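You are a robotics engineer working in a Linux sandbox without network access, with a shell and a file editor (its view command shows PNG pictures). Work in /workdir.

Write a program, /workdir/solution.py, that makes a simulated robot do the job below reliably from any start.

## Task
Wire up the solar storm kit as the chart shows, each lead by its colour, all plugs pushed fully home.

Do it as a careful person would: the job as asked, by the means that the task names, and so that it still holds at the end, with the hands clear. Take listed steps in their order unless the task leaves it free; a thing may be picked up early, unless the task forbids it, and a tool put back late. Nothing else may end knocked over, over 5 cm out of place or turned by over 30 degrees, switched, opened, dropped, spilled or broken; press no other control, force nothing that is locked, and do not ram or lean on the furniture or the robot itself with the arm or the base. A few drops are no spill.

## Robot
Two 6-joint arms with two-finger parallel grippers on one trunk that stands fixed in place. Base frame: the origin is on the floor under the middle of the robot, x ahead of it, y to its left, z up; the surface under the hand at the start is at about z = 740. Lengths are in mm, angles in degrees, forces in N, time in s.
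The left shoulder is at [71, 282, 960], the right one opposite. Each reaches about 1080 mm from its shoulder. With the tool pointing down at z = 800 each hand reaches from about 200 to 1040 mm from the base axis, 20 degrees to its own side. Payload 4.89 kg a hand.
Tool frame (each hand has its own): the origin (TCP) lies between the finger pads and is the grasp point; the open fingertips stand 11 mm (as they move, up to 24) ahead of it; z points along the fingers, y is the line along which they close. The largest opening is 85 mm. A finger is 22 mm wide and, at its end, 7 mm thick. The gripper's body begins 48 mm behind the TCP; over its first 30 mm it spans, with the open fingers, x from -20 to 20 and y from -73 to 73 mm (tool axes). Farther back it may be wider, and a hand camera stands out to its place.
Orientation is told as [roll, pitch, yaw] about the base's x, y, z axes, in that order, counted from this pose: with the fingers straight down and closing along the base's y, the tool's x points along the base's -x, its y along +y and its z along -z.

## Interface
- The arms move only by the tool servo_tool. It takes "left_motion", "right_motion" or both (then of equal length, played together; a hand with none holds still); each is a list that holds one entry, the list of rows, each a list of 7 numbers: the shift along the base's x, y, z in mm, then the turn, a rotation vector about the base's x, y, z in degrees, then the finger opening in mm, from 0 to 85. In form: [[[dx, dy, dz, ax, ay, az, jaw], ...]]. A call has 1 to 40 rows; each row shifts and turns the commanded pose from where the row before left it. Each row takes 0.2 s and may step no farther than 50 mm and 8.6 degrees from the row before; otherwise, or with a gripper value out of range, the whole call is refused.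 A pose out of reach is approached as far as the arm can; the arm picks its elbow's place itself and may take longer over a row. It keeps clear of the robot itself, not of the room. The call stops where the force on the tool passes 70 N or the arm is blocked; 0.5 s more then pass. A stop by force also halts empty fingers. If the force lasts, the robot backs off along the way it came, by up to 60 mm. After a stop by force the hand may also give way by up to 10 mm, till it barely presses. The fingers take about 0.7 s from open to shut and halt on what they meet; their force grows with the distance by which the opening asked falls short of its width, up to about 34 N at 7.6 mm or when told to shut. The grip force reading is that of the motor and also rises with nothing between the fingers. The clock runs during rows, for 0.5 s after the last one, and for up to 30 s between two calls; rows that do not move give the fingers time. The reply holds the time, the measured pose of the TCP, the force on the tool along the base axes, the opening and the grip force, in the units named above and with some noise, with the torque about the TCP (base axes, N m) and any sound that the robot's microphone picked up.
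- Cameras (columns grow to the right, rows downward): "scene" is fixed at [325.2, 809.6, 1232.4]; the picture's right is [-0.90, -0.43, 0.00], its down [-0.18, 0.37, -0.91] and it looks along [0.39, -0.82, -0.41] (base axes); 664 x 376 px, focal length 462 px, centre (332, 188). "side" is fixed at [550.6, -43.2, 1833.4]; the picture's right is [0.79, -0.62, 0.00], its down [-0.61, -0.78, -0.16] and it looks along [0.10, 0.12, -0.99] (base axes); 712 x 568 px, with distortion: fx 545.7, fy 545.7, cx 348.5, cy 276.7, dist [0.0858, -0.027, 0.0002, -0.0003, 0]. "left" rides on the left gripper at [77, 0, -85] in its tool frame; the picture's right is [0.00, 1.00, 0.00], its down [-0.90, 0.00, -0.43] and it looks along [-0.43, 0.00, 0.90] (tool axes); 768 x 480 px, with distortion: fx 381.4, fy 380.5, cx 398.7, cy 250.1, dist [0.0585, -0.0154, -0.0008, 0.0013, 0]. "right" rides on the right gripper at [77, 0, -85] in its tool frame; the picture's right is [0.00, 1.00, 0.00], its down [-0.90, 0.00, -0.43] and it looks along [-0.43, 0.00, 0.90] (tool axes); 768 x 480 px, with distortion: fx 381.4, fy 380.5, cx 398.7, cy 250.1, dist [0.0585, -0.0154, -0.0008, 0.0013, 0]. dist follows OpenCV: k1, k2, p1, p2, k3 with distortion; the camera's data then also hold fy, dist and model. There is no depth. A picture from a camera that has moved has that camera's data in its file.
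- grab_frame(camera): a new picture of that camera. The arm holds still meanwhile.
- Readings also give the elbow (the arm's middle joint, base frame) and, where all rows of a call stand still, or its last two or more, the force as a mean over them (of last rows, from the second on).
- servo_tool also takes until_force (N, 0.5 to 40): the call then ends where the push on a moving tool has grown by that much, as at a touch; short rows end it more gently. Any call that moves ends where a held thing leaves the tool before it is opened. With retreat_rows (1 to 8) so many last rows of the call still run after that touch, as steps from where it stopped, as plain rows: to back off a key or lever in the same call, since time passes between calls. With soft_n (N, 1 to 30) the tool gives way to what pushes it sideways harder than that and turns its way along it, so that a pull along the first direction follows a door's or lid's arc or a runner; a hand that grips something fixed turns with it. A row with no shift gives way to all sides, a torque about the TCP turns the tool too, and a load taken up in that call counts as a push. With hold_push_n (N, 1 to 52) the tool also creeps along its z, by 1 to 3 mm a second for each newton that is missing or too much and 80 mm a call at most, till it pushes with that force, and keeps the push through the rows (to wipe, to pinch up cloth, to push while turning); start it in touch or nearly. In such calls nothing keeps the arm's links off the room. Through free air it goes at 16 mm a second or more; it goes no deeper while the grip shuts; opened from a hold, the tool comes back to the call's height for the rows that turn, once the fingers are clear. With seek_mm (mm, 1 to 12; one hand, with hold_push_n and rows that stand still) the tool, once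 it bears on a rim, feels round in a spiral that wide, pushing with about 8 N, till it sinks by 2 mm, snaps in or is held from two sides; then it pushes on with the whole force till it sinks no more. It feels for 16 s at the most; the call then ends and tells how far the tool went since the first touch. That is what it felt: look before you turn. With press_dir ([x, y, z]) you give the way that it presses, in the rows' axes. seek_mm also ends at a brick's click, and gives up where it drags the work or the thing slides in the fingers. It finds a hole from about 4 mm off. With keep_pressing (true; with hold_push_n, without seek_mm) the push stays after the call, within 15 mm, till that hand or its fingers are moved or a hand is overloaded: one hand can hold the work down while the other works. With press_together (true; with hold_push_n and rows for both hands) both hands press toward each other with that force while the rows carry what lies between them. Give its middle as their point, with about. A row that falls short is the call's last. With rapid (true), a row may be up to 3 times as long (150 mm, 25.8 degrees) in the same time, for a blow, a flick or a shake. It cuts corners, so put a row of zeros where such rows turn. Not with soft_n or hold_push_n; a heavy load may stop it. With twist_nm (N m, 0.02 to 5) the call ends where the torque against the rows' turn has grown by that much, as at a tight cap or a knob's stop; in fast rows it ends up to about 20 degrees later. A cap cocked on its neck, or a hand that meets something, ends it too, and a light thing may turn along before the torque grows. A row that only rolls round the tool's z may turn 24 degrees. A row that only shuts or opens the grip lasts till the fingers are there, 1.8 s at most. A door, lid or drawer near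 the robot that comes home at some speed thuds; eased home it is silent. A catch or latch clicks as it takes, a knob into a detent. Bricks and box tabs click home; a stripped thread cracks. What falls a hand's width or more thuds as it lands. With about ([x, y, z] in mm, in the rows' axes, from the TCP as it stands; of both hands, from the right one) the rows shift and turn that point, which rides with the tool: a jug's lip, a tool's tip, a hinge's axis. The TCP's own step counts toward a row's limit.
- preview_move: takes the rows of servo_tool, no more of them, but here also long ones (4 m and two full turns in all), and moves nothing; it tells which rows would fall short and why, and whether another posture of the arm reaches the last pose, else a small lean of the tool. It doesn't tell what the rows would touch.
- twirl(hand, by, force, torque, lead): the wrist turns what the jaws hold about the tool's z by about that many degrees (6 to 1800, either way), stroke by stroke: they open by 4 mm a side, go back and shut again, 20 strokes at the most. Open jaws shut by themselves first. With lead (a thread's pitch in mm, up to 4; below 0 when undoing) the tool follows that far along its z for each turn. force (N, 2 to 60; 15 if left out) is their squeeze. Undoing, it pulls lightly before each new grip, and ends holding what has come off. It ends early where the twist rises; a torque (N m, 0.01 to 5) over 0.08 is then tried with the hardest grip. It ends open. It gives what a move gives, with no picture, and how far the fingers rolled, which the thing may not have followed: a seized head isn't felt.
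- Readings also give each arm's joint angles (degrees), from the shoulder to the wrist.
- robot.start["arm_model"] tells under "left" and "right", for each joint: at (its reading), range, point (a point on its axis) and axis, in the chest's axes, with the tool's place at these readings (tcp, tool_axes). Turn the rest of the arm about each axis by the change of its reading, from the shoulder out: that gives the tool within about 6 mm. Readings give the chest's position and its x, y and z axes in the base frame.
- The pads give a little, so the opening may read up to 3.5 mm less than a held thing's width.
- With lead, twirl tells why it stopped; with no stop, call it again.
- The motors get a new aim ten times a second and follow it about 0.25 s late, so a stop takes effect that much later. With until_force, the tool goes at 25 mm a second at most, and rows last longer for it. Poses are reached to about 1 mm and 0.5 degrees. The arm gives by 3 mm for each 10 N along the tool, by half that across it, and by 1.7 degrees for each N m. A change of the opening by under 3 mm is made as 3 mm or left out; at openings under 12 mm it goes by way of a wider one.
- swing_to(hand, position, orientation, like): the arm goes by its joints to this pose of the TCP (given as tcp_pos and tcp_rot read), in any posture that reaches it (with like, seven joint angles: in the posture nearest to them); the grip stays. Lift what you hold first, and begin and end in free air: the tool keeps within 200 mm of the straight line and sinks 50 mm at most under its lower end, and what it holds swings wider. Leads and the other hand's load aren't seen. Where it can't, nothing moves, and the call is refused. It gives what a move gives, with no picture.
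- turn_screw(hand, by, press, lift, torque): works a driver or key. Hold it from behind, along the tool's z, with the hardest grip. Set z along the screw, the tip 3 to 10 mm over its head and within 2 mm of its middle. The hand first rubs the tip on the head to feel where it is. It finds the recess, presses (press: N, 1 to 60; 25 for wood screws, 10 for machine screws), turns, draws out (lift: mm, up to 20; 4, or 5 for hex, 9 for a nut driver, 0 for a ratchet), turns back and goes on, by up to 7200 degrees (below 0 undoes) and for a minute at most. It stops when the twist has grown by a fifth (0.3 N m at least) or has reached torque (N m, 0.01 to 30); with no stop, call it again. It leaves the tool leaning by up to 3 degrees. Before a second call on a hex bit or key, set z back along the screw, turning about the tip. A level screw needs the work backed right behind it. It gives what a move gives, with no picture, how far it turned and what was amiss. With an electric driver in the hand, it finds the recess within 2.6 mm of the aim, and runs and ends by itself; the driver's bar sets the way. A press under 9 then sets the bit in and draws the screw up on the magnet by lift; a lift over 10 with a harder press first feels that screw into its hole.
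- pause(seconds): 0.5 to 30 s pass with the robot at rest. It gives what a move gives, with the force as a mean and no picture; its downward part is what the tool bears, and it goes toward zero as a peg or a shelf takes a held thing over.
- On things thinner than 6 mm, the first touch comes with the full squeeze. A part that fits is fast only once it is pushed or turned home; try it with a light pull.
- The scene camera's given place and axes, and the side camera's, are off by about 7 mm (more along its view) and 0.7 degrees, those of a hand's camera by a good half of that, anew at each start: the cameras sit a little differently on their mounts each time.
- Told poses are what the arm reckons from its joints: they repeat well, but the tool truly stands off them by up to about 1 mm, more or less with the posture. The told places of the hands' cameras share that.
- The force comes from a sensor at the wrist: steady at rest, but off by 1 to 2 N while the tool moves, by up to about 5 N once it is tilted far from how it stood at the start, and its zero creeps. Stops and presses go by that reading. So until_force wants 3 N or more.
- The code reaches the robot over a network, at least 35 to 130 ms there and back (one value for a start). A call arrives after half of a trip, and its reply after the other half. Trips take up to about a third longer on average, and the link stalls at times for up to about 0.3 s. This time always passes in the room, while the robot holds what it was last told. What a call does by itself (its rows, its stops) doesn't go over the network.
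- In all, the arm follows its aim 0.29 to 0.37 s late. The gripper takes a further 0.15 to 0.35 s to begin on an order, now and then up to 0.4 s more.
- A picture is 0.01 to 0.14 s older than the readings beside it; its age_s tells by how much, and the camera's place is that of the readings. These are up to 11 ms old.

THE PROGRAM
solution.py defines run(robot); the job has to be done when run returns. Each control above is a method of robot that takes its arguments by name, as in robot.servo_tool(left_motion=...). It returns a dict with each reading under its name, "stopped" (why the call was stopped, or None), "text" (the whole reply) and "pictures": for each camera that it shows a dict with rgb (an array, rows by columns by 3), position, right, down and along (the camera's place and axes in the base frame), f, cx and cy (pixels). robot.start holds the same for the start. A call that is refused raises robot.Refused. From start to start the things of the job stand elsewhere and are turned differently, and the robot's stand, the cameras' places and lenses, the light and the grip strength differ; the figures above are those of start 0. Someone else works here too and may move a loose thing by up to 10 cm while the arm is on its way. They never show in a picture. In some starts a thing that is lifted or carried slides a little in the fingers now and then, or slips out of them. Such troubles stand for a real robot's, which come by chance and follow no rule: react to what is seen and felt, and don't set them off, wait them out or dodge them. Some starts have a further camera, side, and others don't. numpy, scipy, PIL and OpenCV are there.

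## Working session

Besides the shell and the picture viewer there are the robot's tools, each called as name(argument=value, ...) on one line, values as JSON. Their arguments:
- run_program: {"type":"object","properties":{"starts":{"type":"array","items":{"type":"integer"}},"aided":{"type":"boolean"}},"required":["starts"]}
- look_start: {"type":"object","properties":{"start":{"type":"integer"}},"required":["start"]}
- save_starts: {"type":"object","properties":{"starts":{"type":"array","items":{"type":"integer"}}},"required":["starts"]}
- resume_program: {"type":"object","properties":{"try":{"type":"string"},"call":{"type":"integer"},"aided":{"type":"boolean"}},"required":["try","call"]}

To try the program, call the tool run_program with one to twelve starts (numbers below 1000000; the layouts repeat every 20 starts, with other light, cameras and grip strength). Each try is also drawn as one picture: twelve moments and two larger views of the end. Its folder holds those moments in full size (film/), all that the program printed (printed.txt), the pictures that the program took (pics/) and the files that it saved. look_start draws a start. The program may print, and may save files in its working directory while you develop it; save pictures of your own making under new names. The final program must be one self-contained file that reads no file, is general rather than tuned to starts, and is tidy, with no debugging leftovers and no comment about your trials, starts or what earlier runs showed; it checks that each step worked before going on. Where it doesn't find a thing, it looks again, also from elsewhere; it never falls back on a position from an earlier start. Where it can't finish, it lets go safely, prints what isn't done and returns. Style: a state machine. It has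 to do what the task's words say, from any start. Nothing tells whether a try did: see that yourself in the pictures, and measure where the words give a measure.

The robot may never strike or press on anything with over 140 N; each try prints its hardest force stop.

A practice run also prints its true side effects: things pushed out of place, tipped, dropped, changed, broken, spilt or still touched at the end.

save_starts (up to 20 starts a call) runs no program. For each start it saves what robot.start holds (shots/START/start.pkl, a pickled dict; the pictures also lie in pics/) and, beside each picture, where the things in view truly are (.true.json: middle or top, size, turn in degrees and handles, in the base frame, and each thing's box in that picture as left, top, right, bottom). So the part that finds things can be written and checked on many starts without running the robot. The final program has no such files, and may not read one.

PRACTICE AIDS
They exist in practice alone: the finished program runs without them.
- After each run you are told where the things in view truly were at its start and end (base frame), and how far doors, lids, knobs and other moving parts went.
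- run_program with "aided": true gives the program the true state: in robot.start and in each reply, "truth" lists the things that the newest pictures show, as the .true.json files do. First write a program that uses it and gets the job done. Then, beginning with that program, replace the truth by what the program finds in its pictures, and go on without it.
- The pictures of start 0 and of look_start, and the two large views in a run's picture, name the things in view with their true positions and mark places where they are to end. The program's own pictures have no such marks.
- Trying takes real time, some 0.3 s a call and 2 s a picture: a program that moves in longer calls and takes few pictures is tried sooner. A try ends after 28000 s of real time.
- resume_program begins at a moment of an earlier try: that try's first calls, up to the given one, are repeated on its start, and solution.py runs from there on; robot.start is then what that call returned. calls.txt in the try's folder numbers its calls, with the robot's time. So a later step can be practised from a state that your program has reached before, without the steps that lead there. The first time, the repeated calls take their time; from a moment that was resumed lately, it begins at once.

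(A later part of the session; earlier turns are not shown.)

```bash
cd /workdir && cat src/60_job.py
```

```text
# ---------------------------------------------------------------- the job

class State(Enum):
    FIND_KIT = auto()
    READ_CHART = auto()
    MEASURE = auto()
    SURVEY = auto()
    CHOOSE = auto()
    PLAN = auto()
    SLIDE = auto()
    PICK = auto()
    CARRY = auto()
    INSERT = auto()
    LAY_DOWN = auto()
    RELEASE = auto()
    INSPECT = auto()
    FINISH = auto()


class Job:
    """The state machine: each state has a method of its name, which returns the next state."""

    # From where the sockets are measured: the camera's place from the controller's foot, then roll, pitch and yaw.
    SOCKET_VIEWS = {"left": [([-190, 330, 120], (0, -38, -18)), ([-175, 190, 160], (0, -22, 20)),
                             ([-200, 110, 95], (0, -48, -15)), ([-190, -20, 130], (10, -35, 10))],
                    "right": [([-190, -490, 120], (0, -38, 18)), ([-175, -350, 160], (0, -22, -20)),
                              ([-200, -260, 95], (0, -48, 15)), ([-190, -110, 130], (-10, -35, -8))]}
    # From where a lead is sought: the camera's place from the foot of the devices' faces, and the pitch.
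    LEAD_VIEWS = [([-320, 0, 370], -6), ([-240, 90, 400], 5), ([-360, -110, 340], -14),
                  ([-320, 320, 400], -4), ([-320, -320, 400], -4)]
    HOVER = 45.0
    PUSH_N = 24.0
    MAX_SETBACKS = 14  # for one lead

    def __init__(self, robot):
        self.sounds = []
        self.arms = {side: Arm(robot, side, self.sounds) for side in ("left", "right")}
        self.arm = None
        self.controller = self.wiring = self.sockets = None
        self.seated = set()  # sockets whose plug was seen to be home
        self.inspected = False
        self.leads = {}  # by colour, as last seen
        self.whereabouts = {}  # by colour, the y to look at
        self.postponed = set()  # colours that nothing could be done with just now
        self.setbacks = Counter()
        self.refused = {colour: [] for colour in COLOURS}  # places where a grip came to nothing
        self.colour = self.plug = self.socket = self.pull = None  # the work in hand
        self.held = None  # the TCP from the middle of the held plug, in the plug's axes

    # ------------------------------------------------------------ helpers

    def park(self, arm):
        aside = 480 if arm.side == "left" else -540
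        arm.fly(self.controller + [-260, aside, 260], tool_axes(), 85)

    def use(self, side):
        """Makes one arm the working one, with the other out of its way."""
        if self.arm is not self.arms[side]:
            self.park(self.arms["right" if side == "left" else "left"])
            self.arm = self.arms[side]
        return self.arm

    def use_for(self, sockets):
        return self.use("left" if self.sockets[list(sockets), 1].mean() > self.controller[1] - 20 else "right")

    def colour_of(self, socket):
        return next(colour for colour, pair in self.wiring.items() if socket in pair)

    def unfinished(self):
        return [colour for colour in COLOURS if not (self.wiring and self.seated.issuperset(self.wiring[colour]))]

    def home(self, socket):
        """The middle of a plug that is home in a socket."""
        return self.sockets[socket] - [PLUG_HALF[0], 0, 0]

    def is_home(self, plug):
        return plug.pos[0] > self.home(plug.socket)[0] - 3.2

    def setback(self, place=None):
        self.setbacks[self.colour] += 1
        if place is not None:
            self.refused[self.colour].append(flat(place))
        return State.CHOOSE

    def postpone(self):
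        self.postponed.add(self.colour)
        self.setbacks[self.colour] += 2
        return State.CHOOSE

    def overlook(self, y, offset, pitch):
        """Looks down on the table and notes the leads that show; returns the sight and those leads."""
        y = np.clip(y + offset[1] - self.controller[1], *((-260, 400) if self.arm.side == "left" else (-460, 220)))
        sight = Sight(self.arm.look_from(self.controller + [offset[0], y, offset[2]], tool_axes(pitch=pitch)), self.sockets)
        found = {}
        for colour in self.unfinished():
            left, right = self.wiring[colour]
            lead = sight.lead(colour, [Plug(self.home(k), 0.0, 1.0, k) for k in (left, right) if k in self.seated])
            if lead is not None:
                if right in self.seated or not (left in self.seated or lead.runs_rightward()):
                    lead.reverse()
                found[colour] = lead
                if lead.whole() or colour not in self.leads:
                    self.leads[colour], self.whereabouts[colour] = lead, lead.outline()[:, 1].mean()
        return sight, found

    def seek_lead(self):
        """The sight of the lead in hand and the lead, if need be from several places; None if it is nowhere."""
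        target = self.sockets[list(self.wiring[self.colour]), 1].mean()
        best, first = None, self.setbacks[self.colour] // 3 % 3
        for count, (offset, pitch) in enumerate(self.LEAD_VIEWS[first:] + self.LEAD_VIEWS[:first], 1):
            y = best[1].outline()[:, 1].mean() if best else self.whereabouts.get(self.colour, target)
            sight, found = self.overlook(0.75 * y + 0.25 * target, offset, pitch)
            if self.colour in found and (best is None or found[self.colour].whole()):
                best = sight, found[self.colour]
            if best and (best[1].whole() or count >= 3):
                break
        return best

    def order_cost(self, order):
        """How many pulls it would take to wire the leads in this order."""
        cost = 0.3 * self.setbacks[order[0]] - 3 * len(self.seated.intersection(self.wiring[order[0]]))
        cost -= 0.5 * (order[0] == self.colour)
        for place, colour in enumerate(order):
            lead = self.leads.get(colour)
            if lead is not None:
                cost += 1.5 * any(other in lead.under for other in order[place + 1:])
                cost += any(would_cover(self.sockets[list(self.wiring[other])], lead) for other in order[:place])
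        return cost

    def pin_depth(self):
        """How far the held plug's pin is in its socket, going by the hand's place."""
        pos, axes = self.arm.measured()
        middle = pos - axes @ tool_axes(pitch=GRIP_PITCH).T @ self.held
        return middle[0] - self.home(self.socket)[0] + PIN_LENGTH

    def holding(self):
        return 11.3 < self.arm.read("opening") < 14.8

    def push(self, force):
        """Pushes the held plug straight on; True if it snapped in."""
        self.arm.move(self.arm.pos + [PIN_LENGTH - self.pin_depth() + force / 3 + 7, 0, 0], step=1.25, until_force=force)
        return "snap" in self.sounds

    def feel(self, reach):
        """Feels for the hole with the held plug's pin; True if the plug snapped in."""
        self.arm.servo([[0.0] * 7] * 5, hold_push_n=self.PUSH_N + 2, seek_mm=reach, press_dir=[1, 0, 0])
        return "snap" in self.sounds

    def rock(self, pitches):
        """Pushes a plug that sticks askew at several pitches about its pin; True if it snapped in."""
        arm = self.arm
        for pitch in pitches:
            pivot = self.sockets[self.socket] + [2, 0, 0]
            axes = tool_axes(pitch=GRIP_PITCH + pitch)
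            arm.travel([(pivot + axes @ arm.axes.T @ (arm.pos - pivot), axes)], rest=1)
            if self.push(self.PUSH_N + 8):
                return True
        return False

    def look_at_sockets(self, sockets):
        """The plug that sticks in each of these neighbouring sockets, or None."""
        self.arm.fly(self.sockets[sockets].mean(0) + [-42, 0, 72], tool_axes(pitch=GRIP_PITCH), 26)
        sight = Sight(self.arm.look(), self.sockets)
        return {socket: sight.plug_in(self.colour_of(socket), socket) for socket in sockets}

    def press_again(self, plug):
        self.colour, self.plug, self.socket = self.colour_of(plug.socket), plug, plug.socket
        self.seated.discard(plug.socket)
        self.setbacks[self.colour] += 1
        return State.PICK if self.setbacks[self.colour] < self.MAX_SETBACKS else State.CHOOSE

    # ------------------------------------------------------------ states

    def find_kit(self):
        for side, place, pitch in (("left", [560, 200, 1050], -20), ("right", [520, -100, 1050], -20),
                                   ("left", [470, 300, 1100], -30), ("right", [470, -250, 1100], -30)):
            self.arms[side].fly(place, tool_axes(pitch=pitch), 85)
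            self.controller = find_controller(self.arms[side].look())
            if self.controller is not None:
                return State.READ_CHART
        print("The kit's controller was not found.")
        return State.FINISH

    def read_chart(self):
        for side, offset in (("left", [-120, -20, 350]), ("left", [-100, -110, 340]),
                             ("right", [-130, -150, 370]), ("right", [-100, -60, 330])):
            self.use(side).fly(self.controller + offset, tool_axes(pitch=-58), 85)
            self.wiring = read_chart(self.arm.look(), self.controller)
            if self.wiring is not None:
                return State.MEASURE
        print("The chart could not be read.")
        return State.FINISH

    def measure(self):
        guess = self.controller + np.c_[np.zeros(10), SOCKET_SPACING, np.full(10, SOCKET_HEIGHT)]
        views = [(side, self.use(side).look_from(self.controller + offset, tool_axes(*angles)))
                 for side, stations in self.SOCKET_VIEWS.items() for offset, angles in stations]
        self.sockets, mounts, counts = measure_sockets(views, guess)
        for offset, angles in (([-170, 40, 70], (0, -40, -12)), ([-150, -40, 110], (0, -28, 12))):
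            missing = np.flatnonzero(counts < 2)
            for socket in missing:
                arm = self.use_for([socket])
                views.append((arm.side, arm.look_from(guess[socket] + offset, tool_axes(*angles))))
            if len(missing):
                self.sockets, mounts, counts = measure_sockets(views, guess)
        if not counts.all():
            print("Sockets not found:", ", ".join(SOCKETS[k] for k in np.flatnonzero(counts == 0)))
            return State.FINISH
        for side, arm in self.arms.items():
            arm.mount = mounts[side]
        return State.SURVEY

    def survey(self):
        for side, aside in (("right", -250), ("left", 120)):
            self.use(side)
            self.overlook(self.controller[1] + aside, *self.LEAD_VIEWS[0])
        return State.CHOOSE

    def choose(self):
        if "pop" in self.sounds:
            return State.INSPECT
        colours = [colour for colour in self.unfinished() if self.setbacks[colour] < self.MAX_SETBACKS]
        if not colours:
            return State.FINISH if self.inspected else State.INSPECT
        if self.postponed.issuperset(colours):
            self.postponed.clear()
        orders = [order for order in itertools.permutations(colours) if order[0] not in self.postponed]
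        self.colour = min(orders, key=self.order_cost)[0]
        return State.PLAN

    def plan(self):
        self.use_for(self.wiring[self.colour])
        found = self.seek_lead()
        if found is None:
            return self.postpone()
        sight, lead = found
        setbacks = self.setbacks[self.colour]
        planner = Planner(sight, lead, self.wiring, self.seated, self.refused[self.colour], max(setbacks - 4, 0))
        (plug_cost, end), (slide_cost, self.pull) = planner.best_plug(), planner.best_slide()
        self.inspected = False
        if plug_cost < slide_cost + 0.6 + 0.3 * setbacks:
            self.plug, self.socket = lead.plugs[end], self.wiring[self.colour][end]
            return State.PICK
        if np.isfinite(slide_cost):
            return State.SLIDE
        return self.postpone()

    def slide(self):
        arm, pull = self.arm, self.pull
        up = (CABLE_GRIP_Z - CABLE_Z) * UP
        if not arm.fly(pull.start + up + self.HOVER * UP, tool_axes(yaw=pull.start_yaw), 26):
            return self.setback(pull.start)
        start = Sight(arm.look(), self.sockets).cable_near(self.colour, pull.start, pull.start_yaw)
        if start is None:
            return self.setback(pull.start)
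        arm.move(start + up + 25 * UP)
        if arm.lower(start + up) > 3.5 or not 0.5 < arm.grip(0) < 6:
            arm.grip(26)
            return self.setback(pull.start)
        axes, lift = tool_axes(yaw=pull.end_yaw), 14 * UP
        if arm.travel([(arm.pos + lift, arm.axes), (pull.end + up + lift, axes)], step=20):
            arm.lower(pull.end + up + UP)
        arm.grip(26)
        self.whereabouts[self.colour] += 0.6 * (pull.end[1] - self.whereabouts[self.colour])
        self.setbacks[self.colour] += 1
        return State.CHOOSE if "pop" in self.sounds or self.setbacks[self.colour] >= self.MAX_SETBACKS else State.PLAN

    def pick(self):
        def pose(plug, height=0.0):
            return plug.pos + turn(yaw=plug.yaw) @ GRIP + height * UP, tool_axes(pitch=GRIP_PITCH, yaw=plug.yaw)

        arm, plug = self.arm, self.plug
        if not arm.fly(*pose(plug, self.HOVER), 22):
            return self.setback(plug.pos)
        if plug.socket is None:
            plug = Sight(arm.look(), self.sockets).refit(self.colour, plug)
            if plug.match < 0.5:
                return self.setback(self.plug.pos)
            self.plug = plug
        arm.travel([pose(plug, 28)])
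        short = arm.lower(pose(plug)[0])
        if short < 3.5:
            arm.grip(0)
        if not self.holding():
            arm.grip(22)
            return self.setback(plug.pos)
        self.held = GRIP + short * UP * (short > 1.2)
        if plug.socket is not None:
            return State.INSERT
        arm.move(arm.pos - 5 * UP, step=2.5)  # pressed to the table, a plug that lay aslant comes level
        return State.CARRY

    def carry(self):
        arm = self.arm
        lifted = arm.pos + 85 * UP
        clear = np.r_[min(lifted[0], self.home(self.socket)[0] - 100), lifted[1:]]
        seat, axes = self.home(self.socket) + self.held, tool_axes(pitch=GRIP_PITCH)
        poses = [(lifted, arm.axes)] + [(clear, arm.axes)] * int(abs(self.plug.yaw) > 25)
        poses += [(seat + [-80, 0, 45], axes), (seat + [-32, 0, 12], axes), (seat + [-18, 0, 0], axes)]
        arrived = arm.travel(poses, step=30)
        if not self.holding():
            arm.grip(26)
            return self.setback()
        return State.INSERT if arrived else State.LAY_DOWN

    def insert(self):
        self.sounds[:] = [sound for sound in self.sounds if sound != "snap"]
        if self.push(self.PUSH_N) or self.pin_depth() > PIN_LENGTH - 1.5:
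            return State.RELEASE
        height = self.arm.pos[2]
        if self.holding() and self.pin_depth() < 2.5 and (self.feel(4) or self.pin_depth() < 2.5 and self.feel(8)):
            return State.RELEASE
        if not self.holding():
            return State.RELEASE
        if self.pin_depth() < 2.5:
            return State.LAY_DOWN
        self.rock((0, 6, -6) if self.arm.pos[2] < height - 1.5 else (0, -6, -12, 5))
        return State.RELEASE

    def lay_down(self):
        arm, plug = self.arm, self.plug
        if plug.socket is not None:
            plug = Plug(np.r_[self.home(plug.socket)[:2] - [100, 0], PLUG_Z], 0.0)
        spot, axes = plug.pos + turn(yaw=plug.yaw) @ self.held, tool_axes(pitch=GRIP_PITCH, yaw=plug.yaw)
        back = np.r_[min(arm.pos[0], self.home(self.socket)[0] - 45), arm.pos[1:]]
        arm.travel([(back, arm.axes), (back + [-60, 0, 45], arm.axes), (spot + 85 * UP, axes), (spot + 28 * UP, axes)], step=30)
        arm.lower(spot)
        arm.grip(24)
        return self.setback(plug.pos)

    def release(self):
        self.arm.grip(26)
        self.arm.move(self.arm.pos + [-16, 0, 50], step=25)
        plug = Sight(self.arm.look(), self.sockets).plug_in(self.colour, self.socket)
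        if plug is None:
            return self.setback()
        if not self.is_home(plug) or ("snap" not in self.sounds and self.plug.socket is None):
            return self.press_again(plug)
        self.postponed.clear()
        self.seated.add(self.socket)
        return State.CHOOSE

    def inspect(self):
        self.sounds.clear()
        waiting = sorted(self.seated, reverse=self.arm.side == "right")
        while waiting:
            group = [socket for socket in waiting if gap(self.sockets[socket], self.sockets[waiting[0]]) < 145]
            waiting = waiting[len(group):]
            self.use_for(group)
            for socket, plug in self.look_at_sockets(group).items():
                if plug is None:
                    self.seated.discard(socket)
                    self.leads.pop(self.colour_of(socket), None)
                    self.setbacks[self.colour_of(socket)] += 1
                elif not self.is_home(plug):
                    return self.press_again(plug)
        self.inspected = True
        return State.CHOOSE

    def finish(self):
        if self.arm is not None:
            if self.arm.jaw == 0:
                self.arm.lower(np.r_[self.arm.pos[:2], PLUG_Z + GRIP[2]])
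                self.arm.grip(26)
            self.park(self.arm)
        for colour in self.unfinished():
            print(f"Not done: the {colour} lead is not plugged in at both ends.")


def run(robot):
    job, state = Job(robot), State.FIND_KIT
    while state is not State.FINISH:
        try:
            state = getattr(job, state.name.lower())()
        except robot.Refused as refusal:
            print(f"Stopped in {state.name}: {refusal}")
            state = State.FINISH
    job.finish()
```

```bash
cd /workdir && cat dbg.py && cat lib.py && cat plans.py && cat t6.py && cat mock.py && ls runs && cat src/30_row.py src/35_chart.py
```

```text
# ---- development wrapper (not part of the final program)
import pickle as _pickle, time as _time, traceback as _tb
_LOG = []; _TAG = [""]; _NOTE = []; _SPY = []; _PLANS = []
class _Spy:
    def __init__(s, robot):
        s._r = robot; s.start = robot.start; s.Refused = robot.Refused; s.clock = 0; s._keep("start", {}, robot.start); _SPY.append(s)
    def _keep(s, name, k, r):
        e = {a: b for a, b in r.items() if a not in ("pictures", "arm_model")}
        e["pictures"] = {c: dict(p, rgb=cv2.imencode(".png", np.asarray(p["rgb"], np.uint8))[1]) for c, p in r.get("pictures", {}).items()}
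        s.clock = r.get("clock", s.clock)
        for l in r.get("text", "").splitlines():
            if l.startswith("heard"): _NOTE.append("<" + l[7:] + ">")
        if r.get("stopped") and "until_force" not in k: _NOTE.append("[" + r["stopped"][15:70] + "]")
        _LOG.append(dict(call=name, args=k, reply=e, tag=_TAG[0]))
    def __getattr__(s, name):
        f = getattr(s._r, name)
        def g(**k):
            r = f(**k); s._keep(name, k, r); return r
        return g
def _wrap(cls, name, fmt):
    f = getattr(cls, name)
    def g(s, *a, **k):
        r = f(s, *a, **k); _NOTE.append(fmt(s, a, r)); return r
    setattr(cls, name, g)
def _rel(S, p): return "%d,%d" % (S.face_x - p[0], p[1] - S.sockets[3, 1])
def _bp(s, a, r):
    _PLANS.append(dict(n=len(_LOG) - 1, lead=s.lead, seats=s.seats))
    return "{%s u:%s} P%.2f/%d" % (" ".join("in" if p.socket is not None else "%s@%d%s" % (_rel(s.sight, p.pos), p.yaw, "" if p.match else "?") for p in s.lead.plugs), "".join(c[0] for c in s.lead.under), *r)
def _bs(s, a, r):
    _PLANS[-1]["slide"] = r[1]
    return "S%.2f" % r[0] + ("" if r[1] is None or r[0] + .6 > 9 else "(%s>%s)" % (_rel(s.sight, r[1].start), _rel(s.sight, r[1].end)))
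_wrap(Planner, "best_plug", _bp); _wrap(Planner, "best_slide", _bs)
_wrap(Sight, "refit", lambda s, a, r: "fit%.2f/%.0f" % (r.match, gap(r.pos, a[1].pos)))
_wrap(Sight, "plug_in", lambda s, a, r: "%d:none" % a[1] if r is None else "%d:%.1f" % (a[1], r.pos[0] - s.sockets[a[1], 0] + 14))
_wrap(Arm, "lower", lambda s, a, r: "low%.1f" % r if abs(r) > 1.2 else "")
_wrap(Arm, "grip", lambda s, a, r: "g%.1f" % r if a[0] == 0 else "")
_wrap(Job, "push", lambda s, a, r: "push%.1f" % s.pin_depth())
_wrap(Job, "feel", lambda s, a, r: "feel%.1f(%.1f,%.1f)" % (s.pin_depth(), *(s.arm.pos - s.home(s.socket) - s.held)[1:]))
def _state(name):
    f = getattr(Job, name)
    def g(s):
        _TAG[0] = "%s %s" % (name, s.colour); n = len(_LOG); r = f(s)
        if name == "measure": _pickle.dump((s.sockets, {k: a.mount for k, a in s.arms.items()}), open("cal.pkl", "wb"))
        t = " ".join(x for x in _NOTE if x); _NOTE.clear()
        if name != "choose":
            with open("notes.txt", "a") as o:
                o.write("\n%d %ds %s %s " % (n, _SPY[0].clock, (s.colour or "-")[0].upper(), name) if name in ("plan", "inspect", "finish", "find_kit") else "| %s " % name); o.write(t + " ")
        return r
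    setattr(Job, name, g)
for _s in State: _state(_s.name.lower())
_run = run
def run(robot):
    t = _time.time(); c = _time.process_time()
    try: _run(_Spy(robot))
    except Exception: print(_tb.format_exc()[-900:])
    finally:
        _pickle.dump(_LOG, open("log.pkl", "wb"))
        _pickle.dump([dict(n=p["n"], colour=p["lead"].colour, path=p["lead"].path, plugs=[(q.pos, q.yaw, q.match, q.socket) for q in p["lead"].plugs], slide=p["slide"] and (p["slide"].start, p["slide"].end)) for p in _PLANS if "slide" in p], open("plans.pkl", "wb"))
        open("time.txt", "w").write("real %.0f cpu %.0f\n" % (_time.time() - t, _time.process_time() - c))
import pickle,glob,cv2,numpy as np
exec(''.join(open(f).read() for f in sorted(glob.glob('/workdir/src/*.py'))))
from mont import mont
def load(d):
    if not d.startswith('runs'): d=glob.glob('runs/'+d)[0]
    return pickle.load(open(d+'/log.pkl','rb'))
def picof(e,mounts=None):
    (c,p),=e['reply']['pictures'].items()
    return c,View(dict(p,rgb=cv2.imdecode(p['rgb'],1)),None if mounts is None else mounts[c])
def bgr(v): return np.ascontiguousarray(np.clip(v.rgb if hasattr(v,'rgb') else v,0,255).astype('u1')[...,::-1])
def pics(L,tag=None): return [e for e in L if e['call']=='grab_frame' and (tag is None or e['tag']==tag)]
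PAL=np.array([(40,40,255),(0,230,255),(255,255,255),(40,220,40),(255,90,40)],float)
def paint(S): return np.clip(S@PAL,0,255).astype('u1')
def cal(r):
    import os
    d=glob.glob('runs/'+r)[0]
    if not os.path.exists(d+'/cal.pkl'): d=d.replace('009','008')
    return pickle.load(open(d+'/cal.pkl','rb'))
from lib import *
import sys
# plans.py run n0-n1|n,n,.. cols scale [tagprefixes]
r=sys.argv[1]; L=load(r); so,m=cal(r)[:2]; P={p['n']:p for p in pickle.load(open(glob.glob('runs/'+r)[0]+'/plans.pkl','rb'))}
a=sys.argv[2]; N=range(int(a.split('-')[0]),int(a.split('-')[1])+1) if '-' in a else [int(x) for x in a.split(',')]
pre=tuple(sys.argv[5].split(',')) if len(sys.argv)>5 else ('plan','survey')
ims=[];lab=[]
for n in N:
    if n>=len(L): break
    if ',' in a and L[n]['call']!='grab_frame': n=next(k for k in range(n,len(L)) if L[k]['call']=='grab_frame')
    e=L[n]
    if e['call']!='grab_frame' or not e['tag'].startswith(pre): continue
    v=picof(e,m)[1]; im=bgr(v)
    if n in P:
        p=P[n]; cv2.polylines(im,[v.project(p['path']).astype(np.int32)],False,(0,0,0),1)
        nxt=next((x['tag'] for x in L[n+1:] if not x['tag'].startswith('plan')),'')
        if p['slide'] and nxt.startswith('slide'): cv2.arrowedLine(im,*(tuple(v.project(q).astype(int)) for q in p['slide']),(255,0,255),2,tipLength=.05)
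    ims.append(im[:400]); lab.append('%d %s'%(n,e['tag']))
mont(ims,'v/a.png',int(sys.argv[3]),float(sys.argv[4]),lab)
from lib import *
import sys
np.set_printoptions(precision=0,suppress=True,linewidth=200)
def pulls(pat):
  for d in sorted(glob.glob('runs/'+pat)):
    r=d[5:]; L=load(r); so,m=cal(r)[:2]; P=pickle.load(open(d+'/plans.pkl','rb')); X=so[:,0].mean(); cy=so[3,1]
    for i,p in enumerate(P):
        n=p['n']
        if not(p['slide'] and L[n+1]['tag'].startswith('slide')): continue
        k=next(k for k in range(n+1,len(L)) if not L[k]['tag'].startswith('slide'))
        if k-n<8: continue
        T=next((e['reply'].get('truth') for e in L[k:] if e['call']=='grab_frame'),None)
        if T: act=[(flat(np.array(t['centre'])),wrap(t['yaw']+90)) for t in T if t['name']==p['colour']+' plug' and t['centre'][2]>700]
        else: act=[(flat(q[0]),q[1]) for q in P[i+1]['plugs']] if i+1<len(P) and P[i+1]['colour']==p['colour'] else []
        path=p['path']; steps=np.linspace(0,len(path)-1,len(path)//20+2).astype(int)
        nodes=flat(np.vstack([p['plugs'][0][0],path[steps],p['plugs'][1][0]])); runs=np.r_[-26,steps,steps[-1]+26]
        g=abs(nodes-flat(p['slide'][0])).argmin(); end=flat(p['slide'][1])
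        yield r,n,p,nodes,runs,g,end,act,lambda z:'%d,%d'%(X-z.real,z.imag-cy)
if __name__=='__main__':
  for r,n,p,nodes,runs,g,end,act,f in pulls(sys.argv[1]):
    sh=trail(nodes,runs,g,np.array([end]))[0]
    print(r[-3:],n,p['colour'][0],'s%d/%d'%(runs[g],runs[-2]),f(nodes[g]),'>',f(end),'| was',f(nodes[0]),f(nodes[-1]),'| pred',f(sh[0]),f(sh[-1]),'| is',' '.join(f(a)+'@%d'%y for a,y in sorted(act,key=lambda a:-a[0].imag)))
import os,sys,pickle,glob,cv2,numpy as np,random
from scipy.spatial.transform import Rotation as Ro
L=pickle.load(open('runs/008_start4/log.pkl','rb'))+[e for e in pickle.load(open('runs/006_start24/log.pkl','rb')) if e['tag']=='chart']
src=open('solution.py').read(); os.makedirs('/tmp/mock',exist_ok=True); os.chdir('/tmp/mock')
if os.path.exists('notes.txt'): os.remove('notes.txt')
random.seed(int(sys.argv[1]) if len(sys.argv)>1 else 0)
class R:
    class Refused(Exception): pass
    def __init__(s):
        s.start=dict(L[0]['reply'],pictures={}); s.st=dict(s.start); s.n=0
    def servo_tool(s,left_motion=None,right_motion=None,**k):
        side='left' if left_motion else 'right'; rows=np.array((left_motion or right_motion)[0]); assert 1<=len(rows)<=40 and rows.shape[1]==7
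        assert np.linalg.norm(rows[:,:3],axis=1).max()<=50 and np.linalg.norm(rows[:,3:6],axis=1).max()<=8.6
        p=np.array(s.st[side+'_tcp_pos'])+rows[:,:3].sum(0); r=Ro.from_euler('xyz',s.st[side+'_tcp_rot'],degrees=True)
        for w in rows: r=Ro.from_rotvec(w[3:6],degrees=True)*r
        txt='';stop=None
        if k.get('until_force',0)>20:
            stop='stopped in row xx force'; u=random.random(); p[0]-=k['until_force']/3+7+(0 if u<.6 else 5 if u<.8 else 10); txt='heard: snap'*(u<.6)
        j=rows[-1,6]; op=j if j>0 else (s.st[side+'_opening'] if s.st[side+'_opening']<15 else 13. if abs(r.as_euler('xyz',degrees=True)[1])>5 else 2.)
        s.st.update({side+'_tcp_pos':p.tolist(),side+'_tcp_rot':r.as_euler('xyz',degrees=True).tolist(),side+'_opening':op,'text':txt,'stopped':stop,'clock':s.st['clock']+.2*len(rows)+.5})
        return dict(s.st)
    def grab_frame(s,camera):
        A=Ro.from_euler('xyz',s.st[camera+'_tcp_rot'],degrees=True).as_matrix()@np.diag([-1,1,-1]); c=s.st[camera+'_tcp_pos']+A@[77,0,-85]; al=A@[-.43,0,.9]
        P=[p for e in L if e['call']=='grab_frame' for p in e['reply']['pictures'].values()]
        p=min(P,key=lambda p:np.linalg.norm(p['position']-c)+200*np.linalg.norm(p['along']-al))
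        return dict(text='taken',pictures={camera:dict(p,rgb=cv2.imdecode(p['rgb'],1))})
g={'__name__':'solution'}; import types; m=types.ModuleType('solution'); sys.modules['solution']=m; exec(src,m.__dict__); m.run(R())
print(open('notes.txt').read()[:int(sys.argv[2]) if len(sys.argv)>2 else 3000]); print(open('time.txt').read())
002_start0
003_start0
004_start1
004_start13
004_start15
004_start16
004_start4
004_start7
005_start0
006_start24
006_start27
006_start35
006_start36
006_start45
006_start51
006_start62
006_start79
007_start0
007_start15
007_start16
007_start4
008_start0
008_start15
008_start16
008_start4
009_start0
009_start16
009_start4
009_start6
010_start100
010_start104
010_start107
010_start115

# ---------------------------------------------------------------- the devices

def find_controller(view):
    """The middle of the blue controller's front edge on the table, or None."""
    xs, ys = np.arange(450.0, 1150.0, 2.0), np.arange(-500.0, 700.0, 2.0)
    red, green, blue = np.moveaxis(view.sample(view.rgb, grid(TABLE_Z * UP, [1, 0, 0], [0, 1, 0], xs, ys)) + 8, -1, 0)
    mask = ((blue > 1.3 * red) & (blue > 1.1 * green) & (green > 1.15 * red)).astype(np.uint8)
    mask = cv2.morphologyEx(mask, cv2.MORPH_CLOSE, np.ones((17, 1), np.uint8))
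    mask = cv2.morphologyEx(mask, cv2.MORPH_OPEN, np.ones((9, 21), np.uint8))
    labels, _ = ndimage.label(mask)
    for index, (rows, _) in sorted(enumerate(ndimage.find_objects(labels), 1), key=lambda b: b[1][0].start):
        front = np.flatnonzero((labels[rows.start:rows.start + 4] == index).any(0))
        if 125 < 2 * len(front) < 185 and 2 * (rows.stop - rows.start) > 50:
            return np.array([xs[rows.start], ys[front].mean(), TABLE_Z])
    return None


def spot_socket(view, guess, reach):
    """The pixel of the socket within `reach` (sideways, upward) of the guess, or None.

    A socket is a dark hole in a lighter ring, on a plain face.
    """
    step, margin = 0.25, 32
    ys, zs = (np.arange(-int(r / step) - margin, int(r / step) + margin + 1) * step for r in reach)
    points = grid(guess, UP, [0, 1, 0], zs, ys)
    brightness = view.sample(view.rgb, points, -1e6).mean(-1)
    shade = np.log(np.maximum(brightness, 0) + 10.0)
    dz, dy = np.mgrid[-margin:margin + 1, -margin:margin + 1] * step
    radius, bearing = np.hypot(dy, dz), np.arctan2(dz, dy)

    def mean_over(weights):
        return cv2.filter2D(shade, -1, (weights / weights.sum()).astype(np.float32))

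    def sectors(middle, width):
        ring = np.exp(-0.5 * ((radius - middle) / width) ** 2)
        return np.array([mean_over(ring * (np.cos(bearing - k * np.pi / 4) > 0.9)) for k in range(8)])

    hole, ring = mean_over(np.clip((2.2 - radius) / step, 0, 1)), sectors(3.2, 0.3)
    score = np.maximum(ring, sectors(4.2, 0.3)).min(0) - hole - 2 * sectors(6.0, 0.7).std(0)
    score[ndimage.minimum_filter(brightness, 2 * margin + 1, mode="constant", cval=-1) < 0] = 0
    if score.max() < 0.12:
        return None
    row, column = np.unravel_index(score.argmax(), score.shape)
    window = np.s_[row - 7:row + 8, column - 7:column + 8]
    near = (ring.mean(0) - hole)[window]
    weights = np.clip(near - 0.85 * near.max(), 0, None)
    return view.project(np.tensordot(weights / weights.sum(), points[window], 2))


def sight_sockets(views, guess, reach):
    """All sightings (side, view, socket's index, pixel) in the views, given as (side, view)."""
    sightings = []
    for (side, view), (k, place) in itertools.product(views, enumerate(guess)):
        toward = place - view.pos
        if np.linalg.norm(toward) < 340 and unit(toward)[0] > 0.55:
            pixel = spot_socket(view, place, reach)
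            if pixel is not None:
                sightings.append((side, view, k, pixel))
    return sightings


def calibrate(sightings, guess):
    """Fits the sockets and both cameras' mounts to sightings (side, view, socket's index, pixel).

    Returns the sockets, the mounts by side and each sighting's miss in pixels.
    """
    def unpack(x):
        return x[:30].reshape(10, 3), {"left": x[30:36], "right": x[36:42]}

    def misses(x):
        sockets, mounts = unpack(x)
        for view, side in {view: side for side, view, _, _ in sightings}.items():
            view.set_mount(mounts[side])
        return np.array([view.project(sockets[k]) - pixel for _, view, k, pixel in sightings])

    def residuals(x):
        sockets, mounts = unpack(x)
        shift = (sockets - guess).mean(0)
        return np.concatenate([misses(x).ravel() / 0.4, ((sockets - guess - shift) / [0.6, 2.0, 0.4]).ravel(),
                               *(m / [2.5, 2.5, 6, 0.35, 0.35, 0.35] for m in mounts.values())])

    x = np.r_[guess.ravel(), np.zeros(12)]
    for loss in ("soft_l1", "cauchy"):
        x = least_squares(residuals, x, loss=loss, f_scale=2.5, max_nfev=30).x
    return *unpack(x), np.linalg.norm(misses(x), axis=1)


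def measure_sockets(views, guess):
    """The sockets' places, the cameras' mounts, and how often each socket was sighted."""
    sockets, mounts, counts = guess, None, np.zeros(10, int)
    for reach in ((20, 13), (6, 3)):
        sightings = sight_sockets(views, sockets, reach)
        if len(sightings) < 8:
            break
        sockets, mounts, miss = calibrate(sightings, guess)
        counts = np.bincount([k for (_, _, k, _), m in zip(sightings, miss) if m < 2.0], minlength=10)
    return sockets, mounts, counts


# ---------------------------------------------------------------- the chart

def chart_board(view, controller):
    """The chart, upright and at 1 mm a pixel, with its paper made white; None if it isn't in view."""
    points = grid(controller + [170, 0, 0], turn(pitch=20) @ UP, [0, 1, 0], np.arange(480.0, 60.0, -1), np.arange(300.0, -500.0, -1))
    flat = view.sample(view.rgb, points)
    pale = cv2.GaussianBlur(flat.min(-1), (0, 0), 1.5)
    labels, count = ndimage.label(ndimage.binary_opening(pale > 0.7 * np.percentile(pale, 92), np.ones((5, 5))))
    if count == 0:
        return None
    paper = labels == 1 + np.bincount(labels.ravel())[1:].argmax()
    outline = cv2.convexHull(np.argwhere(paper)[:, ::-1].astype(np.int32))
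    board = cv2.erode(cv2.fillConvexPoly(np.zeros(paper.shape, np.uint8), outline, 1), np.ones((9, 9)))
    return np.where(board[..., None] > 0, flat / np.median(flat[paper], axis=0), 1).astype(np.float32)


def chart_terminals(board):
    """The row of ten black dots as (column, row), from left to right; None if there is none."""
    solid = cv2.GaussianBlur(cv2.erode(1 - board.max(-1), np.ones((3, 3))), (0, 0), 1.8)
    dots = np.argwhere((solid == ndimage.maximum_filter(solid, 15)) & (solid > 0.22))[:, ::-1]
    best, strength = None, 0.0
    for a, b in itertools.combinations(dots, 2):
        run, rise = b - a
        if abs(run) > 200 and abs(rise) < 0.1 * abs(run):
            row = dots[abs(dots[:, 1] - a[1] - (dots[:, 0] - a[0]) * rise / run) < 3]
            if len(row) == len(SOCKETS) and solid[row[:, 1], row[:, 0]].mean() > strength:
                best, strength = row[row[:, 0].argsort()], solid[row[:, 1], row[:, 0]].mean()
    return best


def line_colour(patch):
    """The colour of the line that runs down through a patch of the chart."""
    across = patch.mean(0)
    red, green, blue = ink = across[np.ptp(across, axis=1).argmax()]
    if np.ptp(ink) < 0.24:
        return "white"
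    if blue > max(red, green):
        return "blue"
    if green > red:
        return "green"
    return "yellow" if green - blue > 0.45 * (red - blue) else "red"


def read_chart(view, controller):
    """For each colour its two sockets' indices, left one first; None unless all ten are read."""
    board = chart_board(view, controller)
    dots = None if board is None else chart_terminals(board)
    if dots is None:
        return None
    read = [line_colour(board[row + 14:row + 30, max(column - 8, 0):column + 9]) for column, row in dots]
    wiring = {colour: tuple(k for k, seen in enumerate(read) if seen == colour) for colour in COLOURS}
    return wiring if all(len(pair) == 2 for pair in wiring.values()) else None
```

View /workdir/v/layouts.png

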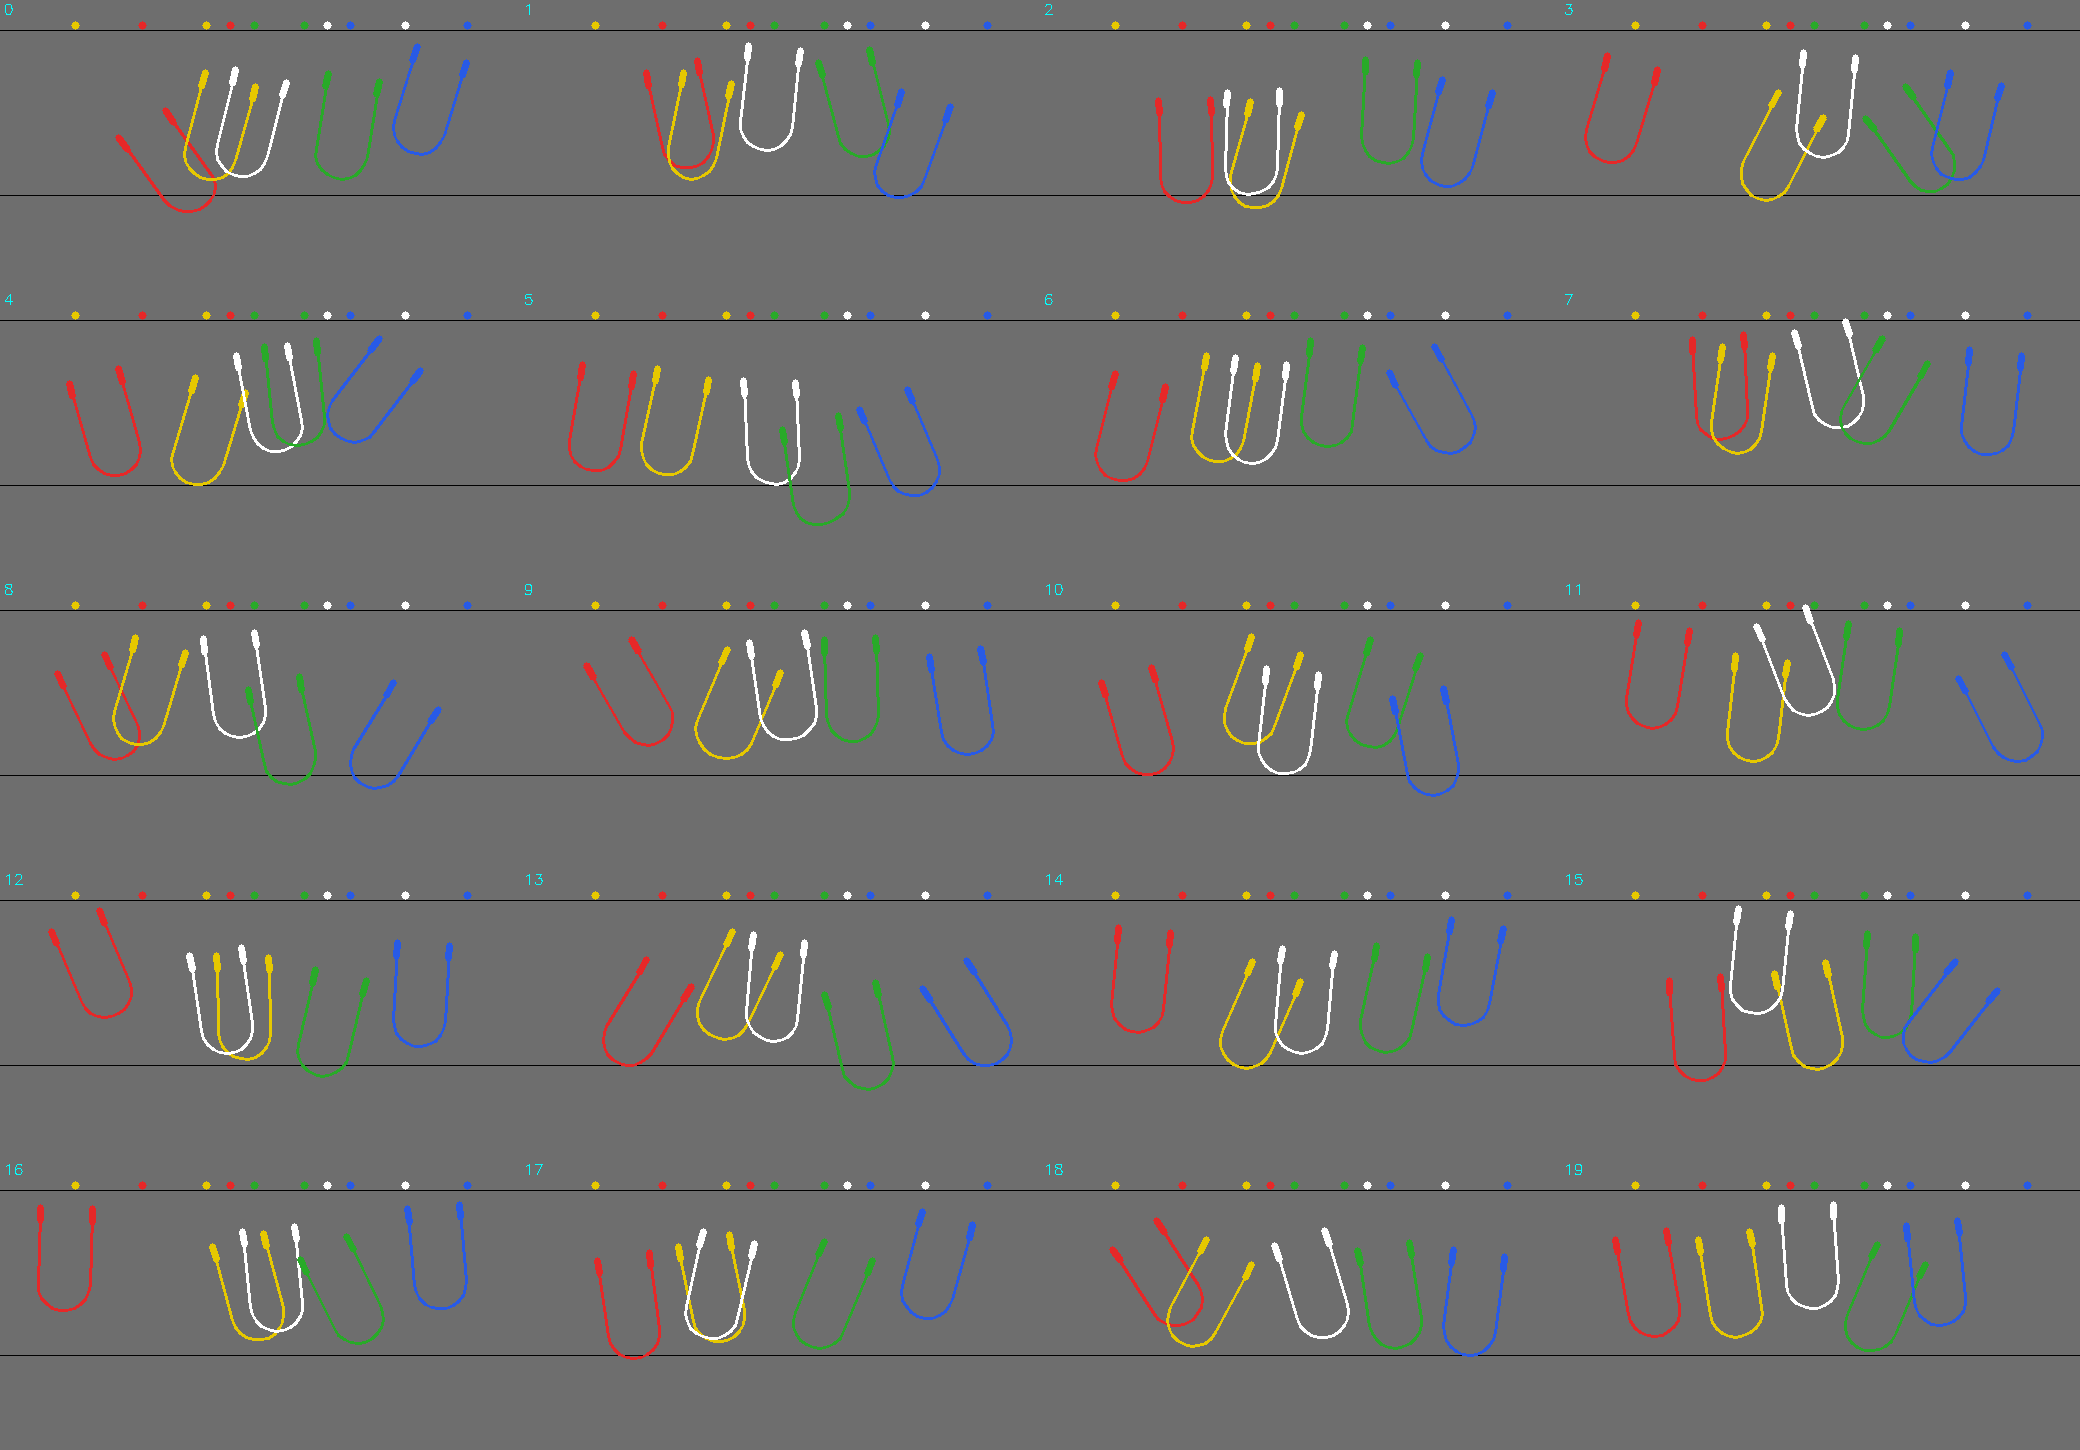

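```bash
cd /workdir && for r in 100 104 107; do echo == $r; cat runs/010_start$r/notes.txt | sed 's/  */ /g; s/| carry | insert//; s/| release/rel/' | cut -c1-220; echo; done
```

```text
== 100

1 1s - find_kit | read_chart | measure | survey 
28 47s R plan {228,212@37 174,120@35 u:} P0.10/1 S0.38(279,174>290,144) | pick fit0.99/1 g13.3  <snap> push11.7 rel 3:-0.7 
41 70s R plan {221,211@71 in u:y} P2.08/0 S2.05(240,148>290,118) | pick fit1.00/1 g13.3  <snap> push12.7 rel 1:-0.7 
54 97s B plan {51,-369@-17 81,-468@-17 u:} P0.04/1 S0.06(243,-375>270,-375) | pick fit1.00/0 g13.0  <snap> push8.1 rel 9:-1.9 
68 119s B plan {50,-371@-10 in u:} P0.00/0 S0.02(201,-385>230,-385) | pick fit1.00/1 g13.0  <snap> push9.0 rel 7:-0.8 
81 141s W plan {95,-8@-13 120,-108@-13 u:} P0.55/1 S0.41(283,-41>250,-281) | pick fit1.00/1 g13.0  push0.1 <snap> [5 (right hand): it sank and bears again, or is held fro] feel9.2(-1.6,1.7) rel 8:-0.9 
95 169s W plan {128,-18@74 in u:} P0.09/0 S0.07(148,-99>230,-159) | pick fit0.89/1 g13.0  push7.7 <snap> push14.6 rel 6:-2.1 
110 205s Y plan {100,53@-18 126,-58@-19 u:} P1.23/1 S0.28(271,76>270,316) | slide g1.4 
123 222s Y plan {164,184@-61 248,122@-62 u:} P0.14/0 S0.15(269,320>330,320) | pick fit1.00/1 g13.0  push-1.6 <snap> [5 (left hand): it sank and bears again, or is held from] feel7.7(-1.3,2.5) rel 0:-0.1 
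137 250s Y plan {in 244,121@-85 u:} P0.13/1 S0.12(249,205>290,235) | pick fit1.00/0 g13.0  <snap> push8.2 rel 2:-0.8 
150 278s G plan {104,-193@-7 120,-295@-10 u:wb} Pinf/0 S0.19(281,-188>370,-68) | slide g3.6 
161 293s G plan {206,-124@-30 245,-195@-16 u:} P0.09/0 S0.17(278,-81>210,8) | pick fit1.00/1 g13.0  <snap> push6.9 rel 4:-0.6 
174 316s G plan {in 238,-206@-80 u:} P0.11/1 S0.08(248,-140>310,-140) | pick fit1.00/1 g13.3  push1.4 feel1.9(-3.4,0.9) <snap> [5 (right hand): it sank and bears again, or is held fro] feel7.0(-2.0,1.8) rel 5:-0.1 
189 377s G inspect 9:-2.2 8:-1.8 7:0.2 6:-1.9 5:-0.3 4:0.8 3:-0.6 2:-0.3 1:-0.7 0:-0.6 
198 380s G finish 

== 104

1 2s - find_kit | read_chart | measure | survey 
28 45s R plan {136,316@16 107,217@16 u:} P0.12/1 S0.13(278,192>310,192) | pick fit1.00/2 g12.8  push-0.4 feel3.8(-1.8,3.2) <snap> push11.1 rel 3:-0.9 
44 88s R plan {132,284@71 in u:} P0.08/0 S0.04(153,221>210,191) | pick fit1.00/2 g12.8  <snap> push7.2 rel 1:-1.7 
57 114s B plan {49,-290@-37 111,-371@-36 u:} P0.77/1 S0.08(217,-215>250,-215) | slide g2.0 
68 128s B plan {78,-271@-33 136,-352@-28 u:} P0.06/0 S0.08(236,-200>250,-170) | pick fit1.00/4 g12.8  <snap> push6.1 rel 7:-0.9 
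81 149s B plan {in 133,-356@-31 u:} P0.00/1 S0.02(202,-308>210,-278) | pick fit1.00/3 g12.8  push-3.1 <snap> [5 (right hand): it sank and bears again, or is held fro] feel5.6(-1.3,4.2) rel 9:-1.9 
95 175s W plan {83,-15@10 62,-117@11 u:} P0.79/1 S0.39(245,-73>190,-283) | pick fit1.00/2 g12.8  <snap> push8.7 rel 8:-1.4 
108 197s W plan {127,-8@77 in u:} P0.10/0 S0.12(144,-222>170,-252) | pick fit0.91/0 low-1.8 g12.8  push2.1 [5 (right hand): it sank and bears again, or is held fro] feel6.5(-1.4,2.1) push10.2 <snap> push12.2 rel 6:-2.0 
126 238s Y plan {124,72@-16 141,-87@-22 u:r} P3.91/0 S0.42(264,90>330,210) | slide g3.2 low8.7 
137 254s Y plan {197,162@-25 232,29@-37 u:} P0.16/1 S0.38(273,195>210,255) | pick fit1.00/2 g12.8  <snap> push6.1 rel 2:-1.9 
152 274s Y plan {175,175@52 in u:} P0.01/0 S0.03(203,137>250,137) | pick fit1.00/2 g12.8  push0.2 <snap> [5 (left hand): it sank and bears again, or is held from] feel9.3(-0.8,2.5) rel 0:-0.9 
166 304s G plan {64,-74@16 53,-173@5 u:} P1.04/0 S0.12(239,-141>270,-21) | slide g0.4 
175 318s G plan {69,-76@7 57,-173@7 u:} P1.04/0 S0.12(231,-177>290,-57) | slide g0.8 
185 333s G plan {120,-66@-29 137,-149@-28 u:} P0.04/1 S0.07(282,-6>310,-6) | pick fit1.00/2 low1.9 g12.8  <snap> push7.2 rel 5:-0.3 
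198 354s G plan {97,-54@8 in u:} P0.00/0 S0.02(142,-62>170,-62) | pick fit1.00/2 g12.8  push-1.1 <snap> [5 (right hand): it sank and bears again, or is held fro] feel7.9(-0.2,3.1) rel 4:-0.3 
212 390s G inspect 9:-1.6 8:-1.3 7:-0.9 6:-1.4 5:-0.7 4:0.4 3:-0.8 2:-1.8 1:-2.2 0:-0.9 
221 392s G finish 

== 107

1 1s - find_kit | read_chart | measure | survey 
28 47s R plan {95,219@3 85,117@4 u:} P0.08/1 S0.10(260,130>290,130) | pick fit1.00/1 g13.0  push-1.4 <snap> [5 (left hand): it sank and bears again, or is held from] feel7.4(-0.6,3.4) rel 3:-1.2 
42 72s R plan {91,212@33 in u:} P0.00/0 S0.23(190,34>170,-85) | pick fit0.99/2 g13.3  <snap> push8.9 rel 1:-1.3 
55 96s Y plan {120,166@-3 126,62@-9 u:r} P3.05/1 S0.23(280,173>370,293) | slide g3.2 
67 112s Y plan {213,227@-31 247,161@-18 u:} P0.09/0 S1.22(269,261>190,321) | pick fit1.00/2 g13.3  <snap> push6.9 rel 0:-1.6 
80 134s Y plan {in 240,148@-80 u:} P0.12/1 S0.09(250,214>290,244) | pick fit1.00/4 low-1.7 g13.3  <snap> push7.5 rel 2:-2.3 
93 162s G plan {93,-152@-30 143,-241@-29 u:} P0.08/0 S0.10(281,-134>290,-104) | pick fit1.00/2 g13.0  <snap> push6.4 rel 4:-1.0 
107 184s G plan {in 140,-241@-46 u:} P0.00/1 S0.02(196,-176>210,-146) | pick fit1.00/3 low-1.5 g13.0  <snap> push6.4 rel 5:-0.8 
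120 207s B plan {117,-333@-6 127,-435@-6 u:} P0.06/1 S0.15(275,-325>310,-325) | pick fit1.00/1 low-1.2 g13.0  push2.5 push4.2 push5.1 push5.5 <snap> push9.9 rel 9:-1.9 
141 245s B plan {113,-335@24 in u:} P0.00/0 S0.02(224,-467>230,-497) | pick fit1.00/1 g13.0  <snap> push6.6 rel 7:-1.7 
154 274s W plan {82,14@14 59,-87@11 u:gr} P3.73/1 S0.27(234,-106>350,-316) | slide low-1.6 g3.2 low-2.2 
170 298s W plan {286,-139@56 195,-203@54? u:} Pinf/0 S1.14(263,-272>190,-422) | slide g2.5 
186 326s W plan 
196 339s W plan 
206 352s W plan 
216 368s W plan 
228 381s W plan 
238 395s W plan 
248 413s W inspect 9:-1.6 7:-1.6 5:-1.1 4:-0.5 3:-1.4 2:-2.2 1:-0.8 0:-1.0 
259 416s W finish 
```

```bash
cd /workdir && python t6.py '0[01][90]_*' | cut -c1-160
```

```text
Traceback (most recent call last):
  File "/workdir/t6.py", line 20, in <module>
    for r,n,p,nodes,runs,g,end,act,f in pulls(sys.argv[1]):
                                        ~~~~~^^^^^^^^^^^^^
  File "/workdir/t6.py", line 6, in pulls
    r=d[5:]; L=load(r); so,m=cal(r)[:2]; P=pickle.load(open(d+'/plans.pkl','rb')); X=so[:,0].mean(); cy=so[3,1]
                                                       ~~~~^^^^^^^^^^^^^^^^^^^^^
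FileNotFoundError: [Errno 2] No such file or directory: 'runs/009_start0/plans.pkl'
```

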